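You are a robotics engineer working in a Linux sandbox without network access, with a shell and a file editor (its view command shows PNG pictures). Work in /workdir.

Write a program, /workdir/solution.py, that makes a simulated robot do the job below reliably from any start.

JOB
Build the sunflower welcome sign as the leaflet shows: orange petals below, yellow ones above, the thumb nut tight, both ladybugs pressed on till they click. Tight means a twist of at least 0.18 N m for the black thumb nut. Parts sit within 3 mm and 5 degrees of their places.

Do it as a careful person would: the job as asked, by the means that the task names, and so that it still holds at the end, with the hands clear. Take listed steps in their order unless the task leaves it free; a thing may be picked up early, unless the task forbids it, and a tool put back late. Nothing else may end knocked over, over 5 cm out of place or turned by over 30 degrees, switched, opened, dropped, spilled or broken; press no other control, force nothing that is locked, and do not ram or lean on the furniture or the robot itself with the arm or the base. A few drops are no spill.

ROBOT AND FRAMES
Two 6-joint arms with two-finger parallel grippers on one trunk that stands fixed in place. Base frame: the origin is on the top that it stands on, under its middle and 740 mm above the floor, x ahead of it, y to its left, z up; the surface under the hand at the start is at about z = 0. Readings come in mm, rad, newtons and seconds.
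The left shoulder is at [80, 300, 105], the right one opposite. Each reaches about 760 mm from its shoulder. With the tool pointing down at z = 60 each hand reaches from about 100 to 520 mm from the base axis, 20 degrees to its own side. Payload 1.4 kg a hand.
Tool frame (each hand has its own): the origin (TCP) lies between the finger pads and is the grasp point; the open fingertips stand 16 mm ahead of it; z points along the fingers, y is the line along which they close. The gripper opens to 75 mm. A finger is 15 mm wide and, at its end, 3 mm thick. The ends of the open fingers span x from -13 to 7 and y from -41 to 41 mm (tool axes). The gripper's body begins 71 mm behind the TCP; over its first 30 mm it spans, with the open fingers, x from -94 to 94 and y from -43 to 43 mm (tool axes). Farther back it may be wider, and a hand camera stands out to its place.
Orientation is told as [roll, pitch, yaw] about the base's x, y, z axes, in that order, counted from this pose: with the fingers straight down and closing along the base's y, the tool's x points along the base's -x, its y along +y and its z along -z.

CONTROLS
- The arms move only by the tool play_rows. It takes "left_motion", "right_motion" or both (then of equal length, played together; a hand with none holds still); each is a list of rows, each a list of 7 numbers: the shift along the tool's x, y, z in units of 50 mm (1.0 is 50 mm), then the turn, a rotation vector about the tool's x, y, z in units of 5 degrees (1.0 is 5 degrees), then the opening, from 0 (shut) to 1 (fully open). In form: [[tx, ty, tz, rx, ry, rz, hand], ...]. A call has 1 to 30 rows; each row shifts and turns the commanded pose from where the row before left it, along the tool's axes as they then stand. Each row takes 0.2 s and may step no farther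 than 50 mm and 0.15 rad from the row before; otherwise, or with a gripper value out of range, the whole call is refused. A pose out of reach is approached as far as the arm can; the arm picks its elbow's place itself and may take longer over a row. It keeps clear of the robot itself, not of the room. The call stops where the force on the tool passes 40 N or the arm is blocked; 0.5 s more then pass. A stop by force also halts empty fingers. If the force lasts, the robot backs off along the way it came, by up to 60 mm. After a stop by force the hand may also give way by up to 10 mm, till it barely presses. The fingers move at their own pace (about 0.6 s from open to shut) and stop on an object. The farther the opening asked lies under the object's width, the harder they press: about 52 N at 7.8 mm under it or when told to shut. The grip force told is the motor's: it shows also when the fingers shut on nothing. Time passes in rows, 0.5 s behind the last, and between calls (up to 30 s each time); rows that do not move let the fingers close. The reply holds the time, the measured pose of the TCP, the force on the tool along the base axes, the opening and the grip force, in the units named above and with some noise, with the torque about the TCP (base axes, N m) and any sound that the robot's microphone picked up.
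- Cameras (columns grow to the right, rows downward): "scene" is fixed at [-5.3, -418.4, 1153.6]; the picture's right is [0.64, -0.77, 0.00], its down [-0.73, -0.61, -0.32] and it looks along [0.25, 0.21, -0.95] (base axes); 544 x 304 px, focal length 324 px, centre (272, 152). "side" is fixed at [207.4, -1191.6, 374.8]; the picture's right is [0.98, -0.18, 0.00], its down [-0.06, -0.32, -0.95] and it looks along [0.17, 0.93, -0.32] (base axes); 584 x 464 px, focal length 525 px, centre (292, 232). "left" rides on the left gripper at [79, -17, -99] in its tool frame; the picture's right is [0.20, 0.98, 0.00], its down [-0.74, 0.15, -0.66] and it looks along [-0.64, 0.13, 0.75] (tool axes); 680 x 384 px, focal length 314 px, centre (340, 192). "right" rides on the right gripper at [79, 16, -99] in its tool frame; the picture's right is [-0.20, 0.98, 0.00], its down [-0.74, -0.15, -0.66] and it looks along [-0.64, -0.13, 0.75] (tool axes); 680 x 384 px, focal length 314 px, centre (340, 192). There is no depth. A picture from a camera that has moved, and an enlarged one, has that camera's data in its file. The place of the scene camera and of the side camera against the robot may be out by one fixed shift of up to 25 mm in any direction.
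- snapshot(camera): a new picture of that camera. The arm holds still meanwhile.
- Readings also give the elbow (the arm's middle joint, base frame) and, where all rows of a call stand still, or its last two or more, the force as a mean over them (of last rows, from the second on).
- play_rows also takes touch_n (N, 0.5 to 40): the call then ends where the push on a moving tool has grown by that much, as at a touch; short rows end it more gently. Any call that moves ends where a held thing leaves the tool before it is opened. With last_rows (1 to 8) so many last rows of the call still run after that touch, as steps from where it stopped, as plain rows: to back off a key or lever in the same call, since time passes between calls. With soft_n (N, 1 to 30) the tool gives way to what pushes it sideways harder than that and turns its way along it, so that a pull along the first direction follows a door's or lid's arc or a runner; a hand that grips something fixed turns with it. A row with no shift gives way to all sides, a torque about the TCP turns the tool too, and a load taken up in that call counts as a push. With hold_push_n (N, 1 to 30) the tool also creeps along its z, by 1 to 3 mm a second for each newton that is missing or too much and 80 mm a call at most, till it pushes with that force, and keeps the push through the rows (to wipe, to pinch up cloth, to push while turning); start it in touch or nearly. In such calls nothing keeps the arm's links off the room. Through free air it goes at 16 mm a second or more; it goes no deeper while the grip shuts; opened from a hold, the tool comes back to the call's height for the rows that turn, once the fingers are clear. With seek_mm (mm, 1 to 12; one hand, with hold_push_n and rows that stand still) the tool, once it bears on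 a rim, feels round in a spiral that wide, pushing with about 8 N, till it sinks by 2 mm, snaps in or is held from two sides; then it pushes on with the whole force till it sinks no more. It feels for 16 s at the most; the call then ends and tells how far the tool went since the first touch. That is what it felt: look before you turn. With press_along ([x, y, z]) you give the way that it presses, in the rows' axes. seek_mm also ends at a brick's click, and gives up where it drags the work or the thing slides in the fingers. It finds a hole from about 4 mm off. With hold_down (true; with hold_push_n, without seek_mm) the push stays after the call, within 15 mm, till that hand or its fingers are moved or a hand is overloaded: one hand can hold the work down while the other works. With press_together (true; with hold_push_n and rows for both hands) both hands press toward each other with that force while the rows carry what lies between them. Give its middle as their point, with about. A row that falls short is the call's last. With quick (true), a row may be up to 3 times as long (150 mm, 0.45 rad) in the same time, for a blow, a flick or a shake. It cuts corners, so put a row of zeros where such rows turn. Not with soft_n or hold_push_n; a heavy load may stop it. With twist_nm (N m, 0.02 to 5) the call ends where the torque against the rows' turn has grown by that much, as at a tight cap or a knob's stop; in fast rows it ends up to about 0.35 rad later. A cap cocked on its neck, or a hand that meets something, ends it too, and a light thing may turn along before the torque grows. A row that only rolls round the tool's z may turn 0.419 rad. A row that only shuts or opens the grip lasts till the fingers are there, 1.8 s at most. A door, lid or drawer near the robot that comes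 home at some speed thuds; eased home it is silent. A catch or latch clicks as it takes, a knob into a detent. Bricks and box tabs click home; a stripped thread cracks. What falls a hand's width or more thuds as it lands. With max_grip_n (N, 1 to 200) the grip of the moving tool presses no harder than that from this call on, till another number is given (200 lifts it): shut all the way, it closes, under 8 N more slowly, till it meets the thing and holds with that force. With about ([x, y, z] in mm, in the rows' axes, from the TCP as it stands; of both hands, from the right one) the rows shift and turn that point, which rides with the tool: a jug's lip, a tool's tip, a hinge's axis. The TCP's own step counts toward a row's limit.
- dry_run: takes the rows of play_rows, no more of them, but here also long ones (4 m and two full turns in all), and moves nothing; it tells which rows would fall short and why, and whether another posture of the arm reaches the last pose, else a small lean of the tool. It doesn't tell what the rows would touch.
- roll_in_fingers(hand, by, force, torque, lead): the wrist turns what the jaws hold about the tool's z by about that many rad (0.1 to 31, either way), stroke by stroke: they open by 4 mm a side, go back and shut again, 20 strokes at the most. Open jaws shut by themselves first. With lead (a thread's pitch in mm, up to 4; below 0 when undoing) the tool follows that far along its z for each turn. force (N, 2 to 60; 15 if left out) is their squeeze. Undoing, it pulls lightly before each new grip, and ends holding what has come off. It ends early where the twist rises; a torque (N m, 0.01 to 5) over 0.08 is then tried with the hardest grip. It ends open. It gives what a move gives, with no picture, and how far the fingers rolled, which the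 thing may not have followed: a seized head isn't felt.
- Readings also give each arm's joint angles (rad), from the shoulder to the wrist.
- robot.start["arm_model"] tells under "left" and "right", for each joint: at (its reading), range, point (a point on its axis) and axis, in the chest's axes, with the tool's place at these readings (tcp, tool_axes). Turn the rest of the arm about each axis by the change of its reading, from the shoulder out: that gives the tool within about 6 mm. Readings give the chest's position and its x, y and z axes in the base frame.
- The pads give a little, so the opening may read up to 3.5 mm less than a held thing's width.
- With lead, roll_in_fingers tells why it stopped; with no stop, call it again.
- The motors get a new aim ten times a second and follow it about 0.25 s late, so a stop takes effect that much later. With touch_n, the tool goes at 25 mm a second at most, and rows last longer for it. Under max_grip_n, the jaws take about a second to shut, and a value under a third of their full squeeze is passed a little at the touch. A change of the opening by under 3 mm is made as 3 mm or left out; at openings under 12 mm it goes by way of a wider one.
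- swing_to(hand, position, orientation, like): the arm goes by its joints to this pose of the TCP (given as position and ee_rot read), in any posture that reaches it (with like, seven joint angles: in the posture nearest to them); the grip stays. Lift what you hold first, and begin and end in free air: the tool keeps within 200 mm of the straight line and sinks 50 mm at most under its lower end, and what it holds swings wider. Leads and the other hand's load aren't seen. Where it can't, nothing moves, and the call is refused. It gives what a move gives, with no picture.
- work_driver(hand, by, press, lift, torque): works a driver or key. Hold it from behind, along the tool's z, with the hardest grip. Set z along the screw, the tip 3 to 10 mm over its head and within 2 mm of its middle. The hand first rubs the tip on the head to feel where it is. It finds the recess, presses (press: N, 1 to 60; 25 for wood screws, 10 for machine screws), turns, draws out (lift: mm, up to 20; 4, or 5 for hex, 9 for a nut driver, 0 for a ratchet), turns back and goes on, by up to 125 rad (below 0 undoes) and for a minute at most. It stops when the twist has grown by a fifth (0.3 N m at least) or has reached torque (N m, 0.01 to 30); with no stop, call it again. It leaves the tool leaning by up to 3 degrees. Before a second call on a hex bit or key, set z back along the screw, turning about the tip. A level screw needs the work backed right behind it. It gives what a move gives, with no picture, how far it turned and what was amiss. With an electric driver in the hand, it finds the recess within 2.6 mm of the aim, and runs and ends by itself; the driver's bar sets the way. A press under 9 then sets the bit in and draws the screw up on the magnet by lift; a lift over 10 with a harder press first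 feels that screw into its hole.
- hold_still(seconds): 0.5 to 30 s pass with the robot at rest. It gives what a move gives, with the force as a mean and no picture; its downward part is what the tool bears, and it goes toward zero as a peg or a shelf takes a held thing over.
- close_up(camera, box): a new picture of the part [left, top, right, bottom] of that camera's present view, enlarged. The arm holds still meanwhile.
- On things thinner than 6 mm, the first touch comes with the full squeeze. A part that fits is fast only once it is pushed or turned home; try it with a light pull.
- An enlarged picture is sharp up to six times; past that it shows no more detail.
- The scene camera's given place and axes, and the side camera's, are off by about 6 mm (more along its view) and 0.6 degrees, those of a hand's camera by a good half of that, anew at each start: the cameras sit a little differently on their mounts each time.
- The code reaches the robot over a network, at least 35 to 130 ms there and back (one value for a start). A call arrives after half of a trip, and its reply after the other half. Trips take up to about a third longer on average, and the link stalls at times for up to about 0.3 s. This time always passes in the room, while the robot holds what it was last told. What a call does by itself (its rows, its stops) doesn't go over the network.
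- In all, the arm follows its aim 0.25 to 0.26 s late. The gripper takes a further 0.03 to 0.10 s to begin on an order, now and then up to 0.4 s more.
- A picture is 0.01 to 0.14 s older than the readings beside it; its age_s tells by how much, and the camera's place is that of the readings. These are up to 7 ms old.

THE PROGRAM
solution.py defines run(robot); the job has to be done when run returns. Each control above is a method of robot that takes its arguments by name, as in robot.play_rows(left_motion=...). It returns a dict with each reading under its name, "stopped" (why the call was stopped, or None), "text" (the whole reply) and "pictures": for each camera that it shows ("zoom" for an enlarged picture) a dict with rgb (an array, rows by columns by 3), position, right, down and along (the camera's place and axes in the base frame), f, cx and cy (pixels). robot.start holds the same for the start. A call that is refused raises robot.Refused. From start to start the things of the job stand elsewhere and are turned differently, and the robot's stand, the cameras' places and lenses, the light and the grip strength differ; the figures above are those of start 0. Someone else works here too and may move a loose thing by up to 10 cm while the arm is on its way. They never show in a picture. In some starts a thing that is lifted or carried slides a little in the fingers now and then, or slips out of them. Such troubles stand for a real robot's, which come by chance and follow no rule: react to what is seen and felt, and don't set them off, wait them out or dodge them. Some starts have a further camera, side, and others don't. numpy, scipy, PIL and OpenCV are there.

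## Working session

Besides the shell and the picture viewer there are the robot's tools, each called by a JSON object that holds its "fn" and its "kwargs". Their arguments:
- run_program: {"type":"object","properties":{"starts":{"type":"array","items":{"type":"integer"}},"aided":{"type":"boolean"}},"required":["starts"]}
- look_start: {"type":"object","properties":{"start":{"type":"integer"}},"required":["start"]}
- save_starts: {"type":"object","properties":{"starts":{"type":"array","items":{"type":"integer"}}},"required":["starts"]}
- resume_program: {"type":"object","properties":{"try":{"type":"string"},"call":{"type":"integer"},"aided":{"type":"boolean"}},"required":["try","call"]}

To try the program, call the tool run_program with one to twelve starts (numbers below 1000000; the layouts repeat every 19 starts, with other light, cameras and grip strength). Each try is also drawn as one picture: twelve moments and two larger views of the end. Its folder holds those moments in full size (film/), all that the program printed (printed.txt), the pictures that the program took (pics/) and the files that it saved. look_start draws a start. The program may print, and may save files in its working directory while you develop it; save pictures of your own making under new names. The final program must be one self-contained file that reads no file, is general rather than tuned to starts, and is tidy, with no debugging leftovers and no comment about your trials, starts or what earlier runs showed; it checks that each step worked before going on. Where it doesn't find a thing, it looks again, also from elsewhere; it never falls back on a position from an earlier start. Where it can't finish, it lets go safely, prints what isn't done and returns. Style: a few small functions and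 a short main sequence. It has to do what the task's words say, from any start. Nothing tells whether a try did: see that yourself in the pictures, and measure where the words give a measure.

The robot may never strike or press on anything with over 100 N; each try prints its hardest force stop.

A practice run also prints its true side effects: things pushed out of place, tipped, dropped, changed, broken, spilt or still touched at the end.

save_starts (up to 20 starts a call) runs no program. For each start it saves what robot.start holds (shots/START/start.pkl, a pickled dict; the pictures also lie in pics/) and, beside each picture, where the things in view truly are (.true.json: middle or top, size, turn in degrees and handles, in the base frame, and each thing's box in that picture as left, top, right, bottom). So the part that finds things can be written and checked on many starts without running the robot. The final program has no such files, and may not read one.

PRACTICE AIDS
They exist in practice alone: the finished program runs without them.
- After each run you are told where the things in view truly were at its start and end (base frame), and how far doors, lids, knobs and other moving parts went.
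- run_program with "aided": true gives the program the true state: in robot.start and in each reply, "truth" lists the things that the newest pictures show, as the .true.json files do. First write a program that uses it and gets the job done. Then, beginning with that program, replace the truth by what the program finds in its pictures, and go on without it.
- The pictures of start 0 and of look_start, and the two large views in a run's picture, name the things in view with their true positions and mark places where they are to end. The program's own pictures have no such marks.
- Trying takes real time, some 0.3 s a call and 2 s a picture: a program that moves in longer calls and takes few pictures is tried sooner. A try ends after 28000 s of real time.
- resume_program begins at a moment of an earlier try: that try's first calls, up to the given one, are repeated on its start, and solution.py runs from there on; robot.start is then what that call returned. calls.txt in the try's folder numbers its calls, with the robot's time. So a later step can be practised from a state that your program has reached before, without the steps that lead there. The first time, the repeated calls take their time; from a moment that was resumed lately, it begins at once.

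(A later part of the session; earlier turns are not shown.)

{"fn": "run_program", "kwargs": {"starts": [10,16,8,18,0,4,2,5,13,1,3,12]}}

```text
start 10: the program ran to its end; ended at 1002 s after 390 calls; force stops 0; side effects: none; picture: runs/029_start10/film.png
truly, at the start (base frame, mm): blue sign board middle [330.0, -320.0, 39.0], turned -90.0 degrees; orange petal middle [235.0, -95.0, 6.0], turned 1.0 degrees; orange petal middle [149.0, -7.0, 6.0], turned 180.0 degrees; orange petal middle [346.0, -93.0, 6.0], turned 12.0 degrees; orange petal middle [385.0, -7.0, 6.0], turned -16.0 degrees; orange petal middle [510.0, -72.0, 6.0], turned -12.0 degrees; orange petal middle [473.0, 41.0, 6.0], turned 90.0 degrees; star plate middle [501.0, -607.0, 8.0], turned -89.0 degrees; yellow petal middle [204.0, 135.0, 6.0], turned -62.0 degrees; yellow petal middle [274.0, 232.0, 6.0], turned -175.0 degrees; yellow petal middle [466.0, 233.0, 6.0], turned 54.0 degrees; yellow petal middle [393.0, 114.0, 6.0], turned -122.0 degrees; yellow petal middle [518.0, -244.0, 6.0], turned 146.0 degrees; yellow petal middle [640.0, 158.0, 6.0], turned -55.0 degrees; brown seed disc middle [61.0, -497.0, 11.0], turned -82.0 degrees; green wooden leaf middle [574.0, -743.0, 6.0], turned -129.0 degrees
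truly, at the end (base frame, mm): blue sign board middle [328.0, -320.0, 39.0], turned -90.0 degrees; orange petal middle [235.0, -95.0, 6.0], turned 1.0 degrees; orange petal middle [149.0, -7.0, 6.0], turned 180.0 degrees; orange petal middle [346.0, -93.0, 6.0], turned 12.0 degrees; orange petal middle [385.0, -7.0, 6.0], turned -16.0 degrees; orange petal middle [510.0, -72.0, 6.0], turned -12.0 degrees; orange petal middle [473.0, 41.0, 6.0], turned 90.0 degrees; star plate middle [501.0, -606.0, 8.0], turned -89.0 degrees; yellow petal middle [204.0, 135.0, 6.0], turned -62.0 degrees; yellow petal middle [274.0, 232.0, 6.0], turned -175.0 degrees; yellow petal middle [466.0, 233.0, 6.0], turned 54.0 degrees; yellow petal middle [393.0, 114.0, 6.0], turned -122.0 degrees; yellow petal middle [518.0, -244.0, 6.0], turned 146.0 degrees; yellow petal middle [640.0, 158.0, 6.0], turned -55.0 degrees; brown seed disc middle [61.0, -497.0, 11.0], turned -82.0 degrees; green wooden leaf middle [397.0, -430.0, 22.0], turned -71.0 degrees

start 16: the program ran to its end; ended at 1025 s after 385 calls; force stops 0; side effects: none; picture: runs/029_start16/film.png
truly, at the start (base frame, mm): blue sign board middle [319.0, -328.0, 39.0], turned -90.0 degrees; orange petal middle [292.0, -65.0, 6.0], turned -132.0 degrees; orange petal middle [388.0, 80.0, 6.0], turned -10.0 degrees; orange petal middle [507.0, -355.0, 6.0], turned 77.0 degrees; orange petal middle [402.0, -78.0, 6.0], turned -99.0 degrees; orange petal middle [522.0, -230.0, 6.0], turned -81.0 degrees; orange petal middle [590.0, -9.0, 6.0], turned 102.0 degrees; star plate middle [420.0, -592.0, 8.0], turned -90.0 degrees; yellow petal middle [156.0, 17.0, 6.0], turned 36.0 degrees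; yellow petal middle [145.0, 151.0, 6.0], turned -155.0 degrees; yellow petal middle [261.0, 205.0, 6.0], turned 16.0 degrees; yellow petal middle [376.0, 199.0, 6.0], turned -139.0 degrees; yellow petal middle [500.0, 65.0, 6.0], turned 4.0 degrees; yellow petal middle [595.0, 140.0, 6.0], turned -175.0 degrees; brown seed disc middle [257.0, -602.0, 11.0], turned -73.0 degrees; green wooden leaf middle [135.0, -697.0, 6.0], turned -90.0 degrees
truly, at the end (base frame, mm): blue sign board middle [317.0, -327.0, 39.0], turned -90.0 degrees; orange petal middle [292.0, -65.0, 6.0], turned -132.0 degrees; orange petal middle [388.0, 80.0, 6.0], turned -10.0 degrees; orange petal middle [507.0, -355.0, 6.0], turned 77.0 degrees; orange petal middle [402.0, -78.0, 6.0], turned -99.0 degrees; orange petal middle [522.0, -230.0, 6.0], turned -81.0 degrees; orange petal middle [590.0, -9.0, 6.0], turned 102.0 degrees; star plate middle [420.0, -592.0, 8.0], turned -90.0 degrees; yellow petal middle [156.0, 17.0, 6.0], turned 36.0 degrees; yellow petal middle [145.0, 151.0, 6.0], turned -155.0 degrees; yellow petal middle [261.0, 205.0, 6.0], turned 16.0 degrees; yellow petal middle [376.0, 199.0, 6.0], turned -139.0 degrees; yellow petal middle [500.0, 65.0, 6.0], turned 4.0 degrees; yellow petal middle [595.0, 140.0, 6.0], turned -175.0 degrees; brown seed disc middle [257.0, -602.0, 11.0], turned -73.0 degrees; green wooden leaf middle [249.0, -437.0, 22.0], turned -107.0 degrees

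start 8: the program ran to its end; ended at 1051 s after 437 calls; force stops 0; side effects: none; picture: runs/029_start8/film.png
truly, at the start (base frame, mm): blue sign board middle [298.0, -326.0, 39.0], turned -89.0 degrees; orange petal middle [100.0, -91.0, 6.0], turned -69.0 degrees; orange petal middle [190.0, 232.0, 6.0], turned -50.0 degrees; orange petal middle [394.0, -85.0, 6.0], turned -28.0 degrees; orange petal middle [492.0, 178.0, 6.0], turned -43.0 degrees; orange petal middle [260.0, -72.0, 6.0], turned -38.0 degrees; orange petal middle [378.0, 266.0, 6.0], turned -75.0 degrees; star plate middle [359.0, -623.0, 8.0], turned -61.0 degrees; yellow petal middle [139.0, 19.0, 6.0], turned 20.0 degrees; yellow petal middle [185.0, 113.0, 6.0], turned -22.0 degrees; yellow petal middle [308.0, 38.0, 6.0], turned -30.0 degrees; yellow petal middle [505.0, -52.0, 6.0], turned -89.0 degrees; yellow petal middle [444.0, 57.0, 6.0], turned -7.0 degrees; yellow petal middle [715.0, 13.0, 6.0], turned 58.0 degrees; brown seed disc middle [80.0, -546.0, 11.0], turned -138.0 degrees; green wooden leaf middle [208.0, -811.0, 6.0], turned 96.0 degrees
truly, at the end (base frame, mm): blue sign board middle [298.0, -326.0, 39.0], turned -89.0 degrees; orange petal middle [100.0, -91.0, 6.0], turned -69.0 degrees; orange petal middle [190.0, 232.0, 6.0], turned -50.0 degrees; orange petal middle [394.0, -85.0, 6.0], turned -28.0 degrees; orange petal middle [492.0, 178.0, 6.0], turned -43.0 degrees; orange petal middle [260.0, -72.0, 6.0], turned -38.0 degrees; orange petal middle [378.0, 266.0, 6.0], turned -75.0 degrees; star plate middle [359.0, -623.0, 8.0], turned -61.0 degrees; yellow petal middle [139.0, 19.0, 6.0], turned 20.0 degrees; yellow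 petal middle [185.0, 113.0, 6.0], turned -22.0 degrees; yellow petal middle [308.0, 38.0, 6.0], turned -30.0 degrees; yellow petal middle [505.0, -52.0, 6.0], turned -89.0 degrees; yellow petal middle [444.0, 57.0, 6.0], turned -7.0 degrees; yellow petal middle [715.0, 13.0, 6.0], turned 58.0 degrees; brown seed disc middle [80.0, -546.0, 11.0], turned -138.0 degrees; green wooden leaf middle [231.0, -437.0, 22.0], turned -106.0 degrees

start 18: the program ran to its end; ended at 1002 s after 389 calls; force stops 0; side effects: none; picture: runs/029_start18/film.png
truly, at the start (base frame, mm): blue sign board middle [344.0, -303.0, 39.0], turned -179.0 degrees; orange petal middle [149.0, -68.0, 6.0], turned -114.0 degrees; orange petal middle [260.0, -111.0, 6.0], turned 38.0 degrees; orange petal middle [422.0, -89.0, 6.0], turned 9.0 degrees; orange petal middle [408.0, -4.0, 6.0], turned 6.0 degrees; orange petal middle [520.0, -74.0, 6.0], turned 81.0 degrees; orange petal middle [517.0, 231.0, 6.0], turned 148.0 degrees; star plate middle [400.0, -556.0, 8.0], turned -71.0 degrees; yellow petal middle [237.0, 80.0, 6.0], turned 26.0 degrees; yellow petal middle [110.0, 157.0, 6.0], turned 90.0 degrees; yellow petal middle [394.0, 108.0, 6.0], turned 14.0 degrees; yellow petal middle [656.0, 3.0, 6.0], turned 89.0 degrees; yellow petal middle [569.0, 42.0, 6.0], turned -21.0 degrees; yellow petal middle [357.0, 246.0, 6.0], turned -139.0 degrees; brown seed disc middle [204.0, -527.0, 11.0], turned -14.0 degrees; green wooden leaf middle [207.0, -735.0, 6.0], turned -24.0 degrees
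truly, at the end (base frame, mm): blue sign board middle [346.0, -301.0, 39.0], turned 180.0 degrees; orange petal middle [149.0, -68.0, 6.0], turned -114.0 degrees; orange petal middle [328.0, -126.0, 6.0], turned 34.0 degrees; orange petal middle [422.0, -89.0, 6.0], turned 9.0 degrees; orange petal middle [408.0, -4.0, 6.0], turned 6.0 degrees; orange petal middle [520.0, -74.0, 6.0], turned 81.0 degrees; orange petal middle [517.0, 231.0, 6.0], turned 148.0 degrees; star plate middle [400.0, -556.0, 8.0], turned -71.0 degrees; yellow petal middle [237.0, 80.0, 6.0], turned 26.0 degrees; yellow petal middle [110.0, 157.0, 6.0], turned 90.0 degrees; yellow petal middle [394.0, 108.0, 6.0], turned 14.0 degrees; yellow petal middle [656.0, 3.0, 6.0], turned 89.0 degrees; yellow petal middle [569.0, 42.0, 6.0], turned -21.0 degrees; yellow petal middle [357.0, 246.0, 6.0], turned -139.0 degrees; brown seed disc middle [204.0, -527.0, 11.0], turned -14.0 degrees; green wooden leaf middle [236.0, -230.0, 22.0], turned 162.0 degrees

start 0: the program ran to its end; ended at 1009 s after 373 calls; force stops 0; side effects: none; picture: runs/029_start0/film.png
truly, at the start (base frame, mm): blue sign board middle [312.0, -262.0, 39.0], turned 2.0 degrees; orange petal middle [258.0, 19.0, 6.0], turned 0.0 degrees; orange petal middle [258.0, 82.0, 6.0], turned 1.0 degrees; orange petal middle [323.0, 195.0, 6.0], turned 144.0 degrees; orange petal middle [188.0, -70.0, 6.0], turned -1.0 degrees; orange petal middle [516.0, 3.0, 6.0], turned -141.0 degrees; orange petal middle [445.0, 115.0, 6.0], turned 34.0 degrees; star plate middle [469.0, -490.0, 8.0], turned -100.0 degrees; yellow petal middle [329.0, 340.0, 6.0], turned 11.0 degrees; yellow petal middle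 [194.0, 260.0, 6.0], turned 157.0 degrees; yellow petal middle [382.0, 10.0, 6.0], turned 23.0 degrees; yellow petal middle [479.0, 233.0, 6.0], turned -154.0 degrees; yellow petal middle [493.0, 315.0, 6.0], turned 6.0 degrees; yellow petal middle [651.0, 183.0, 6.0], turned -28.0 degrees; brown seed disc middle [290.0, -636.0, 11.0], turned -89.0 degrees; green wooden leaf middle [37.0, -456.0, 6.0], turned -6.0 degrees
truly, at the end (base frame, mm): blue sign board middle [312.0, -261.0, 39.0], turned 2.0 degrees; orange petal middle [258.0, 19.0, 6.0], turned 0.0 degrees; orange petal middle [258.0, 82.0, 6.0], turned 1.0 degrees; orange petal middle [323.0, 195.0, 6.0], turned 144.0 degrees; orange petal middle [188.0, -70.0, 6.0], turned -1.0 degrees; orange petal middle [516.0, 3.0, 6.0], turned -141.0 degrees; orange petal middle [445.0, 115.0, 6.0], turned 34.0 degrees; star plate middle [469.0, -490.0, 8.0], turned -100.0 degrees; yellow petal middle [329.0, 340.0, 6.0], turned 11.0 degrees; yellow petal middle [194.0, 260.0, 6.0], turned 157.0 degrees; yellow petal middle [382.0, 10.0, 6.0], turned 23.0 degrees; yellow petal middle [479.0, 233.0, 6.0], turned -154.0 degrees; yellow petal middle [493.0, 315.0, 6.0], turned 6.0 degrees; yellow petal middle [651.0, 183.0, 6.0], turned -28.0 degrees; brown seed disc middle [290.0, -636.0, 11.0], turned -89.0 degrees; green wooden leaf middle [424.0, -328.0, 22.0], turned -16.0 degrees

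start 4: the program ran to its end; ended at 1193 s after 459 calls; force stops 0; side effects: sign bug0 is still touched; picture: runs/029_start4/film.png
truly, at the start (base frame, mm): blue sign board middle [313.0, -313.0, 39.0], turned -90.0 degrees; orange petal middle [134.0, -31.0, 6.0], turned 56.0 degrees; orange petal middle [255.0, -69.0, 6.0], turned -44.0 degrees; orange petal middle [405.0, -87.0, 6.0], turned -5.0 degrees; orange petal middle [370.0, -4.0, 6.0], turned 2.0 degrees; orange petal middle [488.0, -211.0, 6.0], turned -97.0 degrees; orange petal middle [450.0, 98.0, 6.0], turned 152.0 degrees; star plate middle [458.0, -625.0, 8.0], turned -88.0 degrees; yellow petal middle [87.0, 158.0, 6.0], turned -30.0 degrees; yellow petal middle [308.0, 81.0, 6.0], turned -3.0 degrees; yellow petal middle [464.0, 231.0, 6.0], turned 154.0 degrees; yellow petal middle [355.0, 267.0, 6.0], turned 31.0 degrees; yellow petal middle [571.0, 45.0, 6.0], turned 179.0 degrees; yellow petal middle [596.0, 162.0, 6.0], turned -54.0 degrees; brown seed disc middle [272.0, -597.0, 11.0], turned -88.0 degrees; green wooden leaf middle [383.0, -798.0, 6.0], turned -5.0 degrees
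truly, at the end (base frame, mm): blue sign board middle [310.0, -312.0, 39.0], turned -91.0 degrees; orange petal middle [134.0, -31.0, 6.0], turned 56.0 degrees; orange petal middle [255.0, -69.0, 6.0], turned -44.0 degrees; orange petal middle [405.0, -87.0, 6.0], turned -5.0 degrees; orange petal middle [370.0, -4.0, 6.0], turned 2.0 degrees; orange petal middle [488.0, -211.0, 6.0], turned -97.0 degrees; orange petal middle [450.0, 98.0, 6.0], turned 152.0 degrees; star plate middle [458.0, -625.0, 8.0], turned -88.0 degrees; yellow petal middle [87.0, 158.0, 6.0], turned -30.0 degrees; yellow petal middle [308.0, 81.0, 6.0], turned -3.0 degrees; yellow petal middle [464.0, 231.0, 6.0], turned 154.0 degrees; yellow petal middle [355.0, 267.0, 6.0], turned 31.0 degrees; yellow petal middle [571.0, 45.0, 6.0], turned 179.0 degrees; yellow petal middle [596.0, 162.0, 6.0], turned -54.0 degrees; brown seed disc middle [272.0, -597.0, 11.0], turned -88.0 degrees; green wooden leaf middle [378.0, -422.0, 22.0], turned -73.0 degrees

start 2: the program ran to its end; ended at 1039 s after 401 calls; force stops 0; side effects: none; picture: runs/029_start2/film.png
truly, at the start (base frame, mm): blue sign board middle [330.0, -320.0, 39.0], turned -90.0 degrees; orange petal middle [507.0, -186.0, 6.0], turned -90.0 degrees; orange petal middle [384.0, -88.0, 6.0], turned 176.0 degrees; orange petal middle [198.0, -49.0, 6.0], turned -84.0 degrees; orange petal middle [408.0, -2.0, 6.0], turned 5.0 degrees; orange petal middle [517.0, -350.0, 6.0], turned -114.0 degrees; orange petal middle [591.0, 17.0, 6.0], turned -102.0 degrees; star plate middle [326.0, -594.0, 8.0], turned -90.0 degrees; yellow petal middle [242.0, 67.0, 6.0], turned -10.0 degrees; yellow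 petal middle [146.0, 191.0, 6.0], turned 20.0 degrees; yellow petal middle [378.0, 63.0, 6.0], turned 0.0 degrees; yellow petal middle [401.0, 228.0, 6.0], turned -136.0 degrees; yellow petal middle [333.0, 139.0, 6.0], turned -2.0 degrees; yellow petal middle [547.0, 193.0, 6.0], turned 81.0 degrees; brown seed disc middle [120.0, -555.0, 11.0], turned 89.0 degrees; green wooden leaf middle [114.0, -721.0, 6.0], turned -106.0 degrees
truly, at the end (base frame, mm): blue sign board middle [330.0, -318.0, 39.0], turned -92.0 degrees; orange petal middle [507.0, -186.0, 6.0], turned -90.0 degrees; orange petal middle [384.0, -88.0, 6.0], turned 176.0 degrees; orange petal middle [198.0, -49.0, 6.0], turned -84.0 degrees; orange petal middle [408.0, -2.0, 6.0], turned 5.0 degrees; orange petal middle [517.0, -350.0, 6.0], turned -114.0 degrees; orange petal middle [591.0, 17.0, 6.0], turned -102.0 degrees; star plate middle [326.0, -594.0, 8.0], turned -90.0 degrees; yellow petal middle [242.0, 67.0, 6.0], turned -10.0 degrees; yellow petal middle [146.0, 191.0, 6.0], turned 20.0 degrees; yellow petal middle [378.0, 63.0, 6.0], turned 0.0 degrees; yellow petal middle [401.0, 228.0, 6.0], turned -136.0 degrees; yellow petal middle [333.0, 139.0, 6.0], turned -2.0 degrees; yellow petal middle [547.0, 193.0, 6.0], turned 81.0 degrees; brown seed disc middle [120.0, -555.0, 11.0], turned 89.0 degrees; green wooden leaf middle [258.0, -425.0, 22.0], turned -110.0 degrees

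start 5: the program ran to its end; ended at 1009 s after 390 calls; force stops 0; side effects: sign bug1 is still touched; picture: runs/029_start5/film.png
truly, at the start (base frame, mm): blue sign board middle [298.0, -323.0, 39.0], turned -87.0 degrees; orange petal middle [115.0, 32.0, 6.0], turned -137.0 degrees; orange petal middle [285.0, -11.0, 6.0], turned 4.0 degrees; orange petal middle [431.0, -90.0, 6.0], turned -12.0 degrees; orange petal middle [605.0, 34.0, 6.0], turned 119.0 degrees; orange petal middle [520.0, -246.0, 6.0], turned -137.0 degrees; orange petal middle [473.0, -7.0, 6.0], turned -12.0 degrees; star plate middle [409.0, -596.0, 8.0], turned -89.0 degrees; yellow petal middle [418.0, 267.0, 6.0], turned 177.0 degrees; yellow petal middle [264.0, 121.0, 6.0], turned -169.0 degrees; yellow petal middle [378.0, 63.0, 6.0], turned 0.0 degrees; yellow petal middle [135.0, 202.0, 6.0], turned 100.0 degrees; yellow petal middle [501.0, 152.0, 6.0], turned 58.0 degrees; yellow petal middle [399.0, 169.0, 6.0], turned -173.0 degrees; brown seed disc middle [172.0, -594.0, 11.0], turned -78.0 degrees; green wooden leaf middle [415.0, -793.0, 6.0], turned 179.0 degrees
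truly, at the end (base frame, mm): blue sign board middle [267.0, -319.0, 39.0], turned -117.0 degrees; orange petal middle [115.0, 32.0, 6.0], turned -137.0 degrees; orange petal middle [285.0, -11.0, 6.0], turned 4.0 degrees; orange petal middle [431.0, -90.0, 6.0], turned -12.0 degrees; orange petal middle [605.0, 34.0, 6.0], turned 119.0 degrees; orange petal middle [520.0, -246.0, 6.0], turned -137.0 degrees; orange petal middle [473.0, -7.0, 6.0], turned -12.0 degrees; star plate middle [409.0, -596.0, 8.0], turned -89.0 degrees; yellow petal middle [418.0, 267.0, 6.0], turned 177.0 degrees; yellow petal middle [264.0, 121.0, 6.0], turned -169.0 degrees; yellow petal middle [378.0, 63.0, 6.0], turned 0.0 degrees; yellow petal middle [135.0, 202.0, 6.0], turned 100.0 degrees; yellow petal middle [501.0, 152.0, 6.0], turned 58.0 degrees; yellow petal middle [399.0, 169.0, 6.0], turned -173.0 degrees; brown seed disc middle [172.0, -594.0, 11.0], turned -78.0 degrees; green wooden leaf middle [278.0, -448.0, 22.0], turned -100.0 degrees

start 13: the program ran to its end; ended at 1023 s after 398 calls; force stops 0; side effects: none; picture: runs/029_start13/film.png
truly, at the start (base frame, mm): blue sign board middle [293.0, -237.0, 39.0], turned -92.0 degrees; orange petal middle [121.0, 107.0, 6.0], turned -75.0 degrees; orange petal middle [241.0, 20.0, 6.0], turned -103.0 degrees; orange petal middle [505.0, -180.0, 6.0], turned 94.0 degrees; orange petal middle [228.0, 130.0, 6.0], turned 9.0 degrees; orange petal middle [499.0, 279.0, 6.0], turned -54.0 degrees; orange petal middle [632.0, 133.0, 6.0], turned -67.0 degrees; star plate middle [292.0, -515.0, 8.0], turned -85.0 degrees; yellow petal middle [327.0, 237.0, 6.0], turned 25.0 degrees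; yellow petal middle [219.0, 291.0, 6.0], turned 2.0 degrees; yellow petal middle [23.0, -119.0, 6.0], turned 89.0 degrees; yellow petal middle [487.0, -48.0, 6.0], turned 59.0 degrees; yellow petal middle [351.0, 112.0, 6.0], turned -177.0 degrees; yellow petal middle [465.0, 85.0, 6.0], turned 17.0 degrees; brown seed disc middle [117.0, -534.0, 11.0], turned -93.0 degrees; green wooden leaf middle [455.0, -751.0, 6.0], turned 38.0 degrees
truly, at the end (base frame, mm): blue sign board middle [272.0, -236.0, 39.0], turned -112.0 degrees; orange petal middle [121.0, 107.0, 6.0], turned -75.0 degrees; orange petal middle [242.0, 21.0, 6.0], turned -103.0 degrees; orange petal middle [505.0, -180.0, 6.0], turned 94.0 degrees; orange petal middle [228.0, 130.0, 6.0], turned 9.0 degrees; orange petal middle [499.0, 279.0, 6.0], turned -54.0 degrees; orange petal middle [632.0, 133.0, 6.0], turned -67.0 degrees; star plate middle [292.0, -515.0, 8.0], turned -85.0 degrees; yellow petal middle [327.0, 237.0, 6.0], turned 25.0 degrees; yellow petal middle [219.0, 291.0, 6.0], turned 2.0 degrees; yellow petal middle [23.0, -119.0, 6.0], turned 89.0 degrees; yellow petal middle [487.0, -48.0, 6.0], turned 59.0 degrees; yellow petal middle [351.0, 112.0, 6.0], turned -177.0 degrees; yellow petal middle [465.0, 85.0, 6.0], turned 17.0 degrees; brown seed disc middle [117.0, -534.0, 11.0], turned -93.0 degrees; green wooden leaf middle [473.0, -258.0, 6.0], turned -78.0 degrees

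start 1: the program crashed; ended at 874 s after 252 calls; force stops 0; side effects: sign star is still touched; picture: runs/029_start1/film.png
truly, at the start (base frame, mm): blue sign board middle [269.0, -313.0, 39.0], turned -92.0 degrees; orange petal middle [170.0, -75.0, 6.0], turned 7.0 degrees; orange petal middle [292.0, 90.0, 6.0], turned 107.0 degrees; orange petal middle [314.0, -87.0, 6.0], turned 6.0 degrees; orange petal middle [331.0, -14.0, 6.0], turned 10.0 degrees; orange petal middle [438.0, -275.0, 6.0], turned 96.0 degrees; orange petal middle [479.0, -121.0, 6.0], turned 62.0 degrees; star plate middle [608.0, -662.0, 8.0], turned 10.0 degrees; yellow petal middle [137.0, 82.0, 6.0], turned 130.0 degrees; yellow petal middle [531.0, -16.0, 6.0], turned 179.0 degrees; yellow petal middle [183.0, 194.0, 6.0], turned -101.0 degrees; yellow petal middle [393.0, 80.0, 6.0], turned -78.0 degrees; yellow petal middle [291.0, 209.0, 6.0], turned 174.0 degrees; yellow petal middle [540.0, 76.0, 6.0], turned 25.0 degrees; brown seed disc middle [222.0, -588.0, 11.0], turned 2.0 degrees; green wooden leaf middle [4.0, -702.0, 6.0], turned 161.0 degrees
truly, at the end (base frame, mm): blue sign board middle [269.0, -313.0, 39.0], turned -92.0 degrees; orange petal middle [269.0, -327.0, 22.0], turned -92.0 degrees; orange petal middle [212.0, -220.0, 22.0], turned 148.0 degrees; orange petal middle [274.0, -187.0, 22.0], turned 88.0 degrees; orange petal middle [333.0, -224.0, 22.0], turned 28.0 degrees; orange petal middle [331.0, -294.0, 22.0], turned -32.0 degrees; orange petal middle [209.0, -290.0, 22.0], turned -152.0 degrees; star plate middle [606.0, -660.0, 27.0], turned 9.0 degrees; yellow petal middle [137.0, 82.0, 6.0], turned 130.0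 degrees; yellow petal middle [531.0, -16.0, 6.0], turned 179.0 degrees; yellow petal middle [183.0, 194.0, 6.0], turned -101.0 degrees; yellow petal middle [393.0, 80.0, 6.0], turned -78.0 degrees; yellow petal middle [291.0, 209.0, 6.0], turned 174.0 degrees; yellow petal middle [540.0, 76.0, 6.0], turned 25.0 degrees; brown seed disc middle [222.0, -588.0, 11.0], turned 2.0 degrees; green wooden leaf middle [4.0, -702.0, 6.0], turned 161.0 degrees
Traceback (most recent call last):
  File "solution.py", line 1766, in run
    for k in range(5): do_step(bench, STEPS[k])
                       ~~~~~~~^^^^^^^^^^^^^^^^^
  File "solution.py", line 1711, in do_step
    if not persist(bench, partial(add_part, step=step, count=count)):
           ~~~~~~~^^^^^^^^^^^^^^^^^^^^^^^^^^^^^^^^^^^^^^^^^^^^^^^^^^
  File "solution.py", line 1583, in persist
    if task(bench):
       ~~~~^^^^^^^
  File "solution.py", line 1509, in add_part
    kind, places = step[0], open_places(bench, *step)
                            ~~~~~~~~~~~^^^^^^^^^^^^^^
  File "solution.py", line 1145, in open_places
    carrier = next(thing for thing in bench.sign() if thing.kind is carried_by)
StopIteration

start 3: the program ran to its end; ended at 1017 s after 383 calls; force stops 0; side effects: sign yellow3 is still touched; picture: runs/029_start3/film.png
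truly, at the start (base frame, mm): blue sign board middle [330.0, -120.0, 39.0], turned -90.0 degrees; orange petal middle [380.0, 119.0, 6.0], turned -4.0 degrees; orange petal middle [111.0, -68.0, 6.0], turned 83.0 degrees; orange petal middle [529.0, -148.0, 6.0], turned -60.0 degrees; orange petal middle [361.0, 200.0, 6.0], turned 12.0 degrees; orange petal middle [615.0, 263.0, 6.0], turned 109.0 degrees; orange petal middle [497.0, 129.0, 6.0], turned 17.0 degrees; star plate middle [419.0, -410.0, 8.0], turned -118.0 degrees; yellow petal middle [81.0, 118.0, 6.0], turned 159.0 degrees; yellow petal middle [353.0, 305.0, 6.0], turned -117.0 degrees; yellow petal middle [215.0, 259.0, 6.0], turned -26.0 degrees; yellow petal middle [231.0, 370.0, 6.0], turned -152.0 degrees; yellow petal middle [330.0, 459.0, 6.0], turned -69.0 degrees; yellow petal middle [481.0, 298.0, 6.0], turned 106.0 degrees; brown seed disc middle [218.0, -390.0, 11.0], turned 2.0 degrees; green wooden leaf middle [102.0, -459.0, 6.0], turned 72.0 degrees
truly, at the end (base frame, mm): blue sign board middle [330.0, -120.0, 39.0], turned -90.0 degrees; orange petal middle [391.0, -99.0, 22.0], turned -30.0 degrees; orange petal middle [269.0, -29.0, 22.0], turned 150.0 degrees; orange petal middle [330.0, -134.0, 22.0], turned -90.0 degrees; orange petal middle [269.0, -99.0, 22.0], turned -150.0 degrees; orange petal middle [330.0, 6.0, 22.0], turned 90.0 degrees; orange petal middle [391.0, -29.0, 22.0], turned 30.0 degrees; star plate middle [330.0, -64.0, 35.0], turned -86.0 degrees; yellow petal middle [300.0, -122.0, 39.0], turned -119.0 degrees; yellow petal middle [294.0, -11.0, 39.0], turned 124.0 degrees; yellow petal middle [215.0, 259.0, 6.0], turned -26.0 degrees; yellow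 petal middle [136.0, -111.0, 29.0], turned -153.0 degrees; yellow petal middle [359.0, -5.0, 39.0], turned 63.0 degrees; yellow petal middle [265.0, -68.0, 39.0], turned -176.0 degrees; brown seed disc middle [218.0, -390.0, 11.0], turned 2.0 degrees; green wooden leaf middle [102.0, -459.0, 6.0], turned 72.0 degrees

start 12: the program ran to its end; ended at 1001 s after 381 calls; force stops 0; side effects: none; picture: runs/029_start12/film.png
truly, at the start (base frame, mm): blue sign board middle [280.0, -270.0, 39.0], turned -90.0 degrees; orange petal middle [121.0, -10.0, 6.0], turned -153.0 degrees; orange petal middle [320.0, 288.0, 6.0], turned -18.0 degrees; orange petal middle [223.0, -13.0, 6.0], turned 81.0 degrees; orange petal middle [456.0, -126.0, 6.0], turned 102.0 degrees; orange petal middle [459.0, -22.0, 6.0], turned 175.0 degrees; orange petal middle [480.0, 296.0, 6.0], turned 157.0 degrees; star plate middle [351.0, -540.0, 8.0], turned -92.0 degrees; yellow petal middle [241.0, 112.0, 6.0], turned -21.0 degrees; yellow petal middle [189.0, 268.0, 6.0], turned -115.0 degrees; yellow petal middle [351.0, -20.0, 6.0], turned 127.0 degrees; yellow petal middle [348.0, 195.0, 6.0], turned -6.0 degrees; yellow petal middle [393.0, 114.0, 6.0], turned 14.0 degrees; yellow petal middle [543.0, 71.0, 6.0], turned 158.0 degrees; brown seed disc middle [69.0, -473.0, 11.0], turned 10.0 degrees; green wooden leaf middle [204.0, -733.0, 6.0], turned 66.0 degrees
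truly, at the end (base frame, mm): blue sign board middle [280.0, -270.0, 39.0], turned -90.0 degrees; orange petal middle [340.0, -178.0, 22.0], turned 31.0 degrees; orange petal middle [341.0, -249.0, 22.0], turned -30.0 degrees; orange petal middle [280.0, -284.0, 22.0], turned -90.0 degrees; orange petal middle [220.0, -178.0, 22.0], turned 150.0 degrees; orange petal middle [220.0, -249.0, 22.0], turned -150.0 degrees; orange petal middle [280.0, -144.0, 22.0], turned 90.0 degrees; star plate middle [280.0, -214.0, 35.0], turned -151.0 degrees; yellow petal middle [311.0, -270.0, 39.0], turned -60.0 degrees; yellow petal middle [189.0, 268.0, 6.0], turned -115.0 degrees; yellow petal middle [249.0, -157.0, 39.0], turned 118.0 degrees; yellow petal middle [277.0, 182.0, 6.0], turned -8.0 degrees; yellow petal middle [345.0, -216.0, 39.0], turned -1.0 degrees; yellow petal middle [543.0, 71.0, 6.0], turned 158.0 degrees; brown seed disc middle [69.0, -473.0, 11.0], turned 10.0 degrees; green wooden leaf middle [204.0, -733.0, 6.0], turned 66.0 degrees
```

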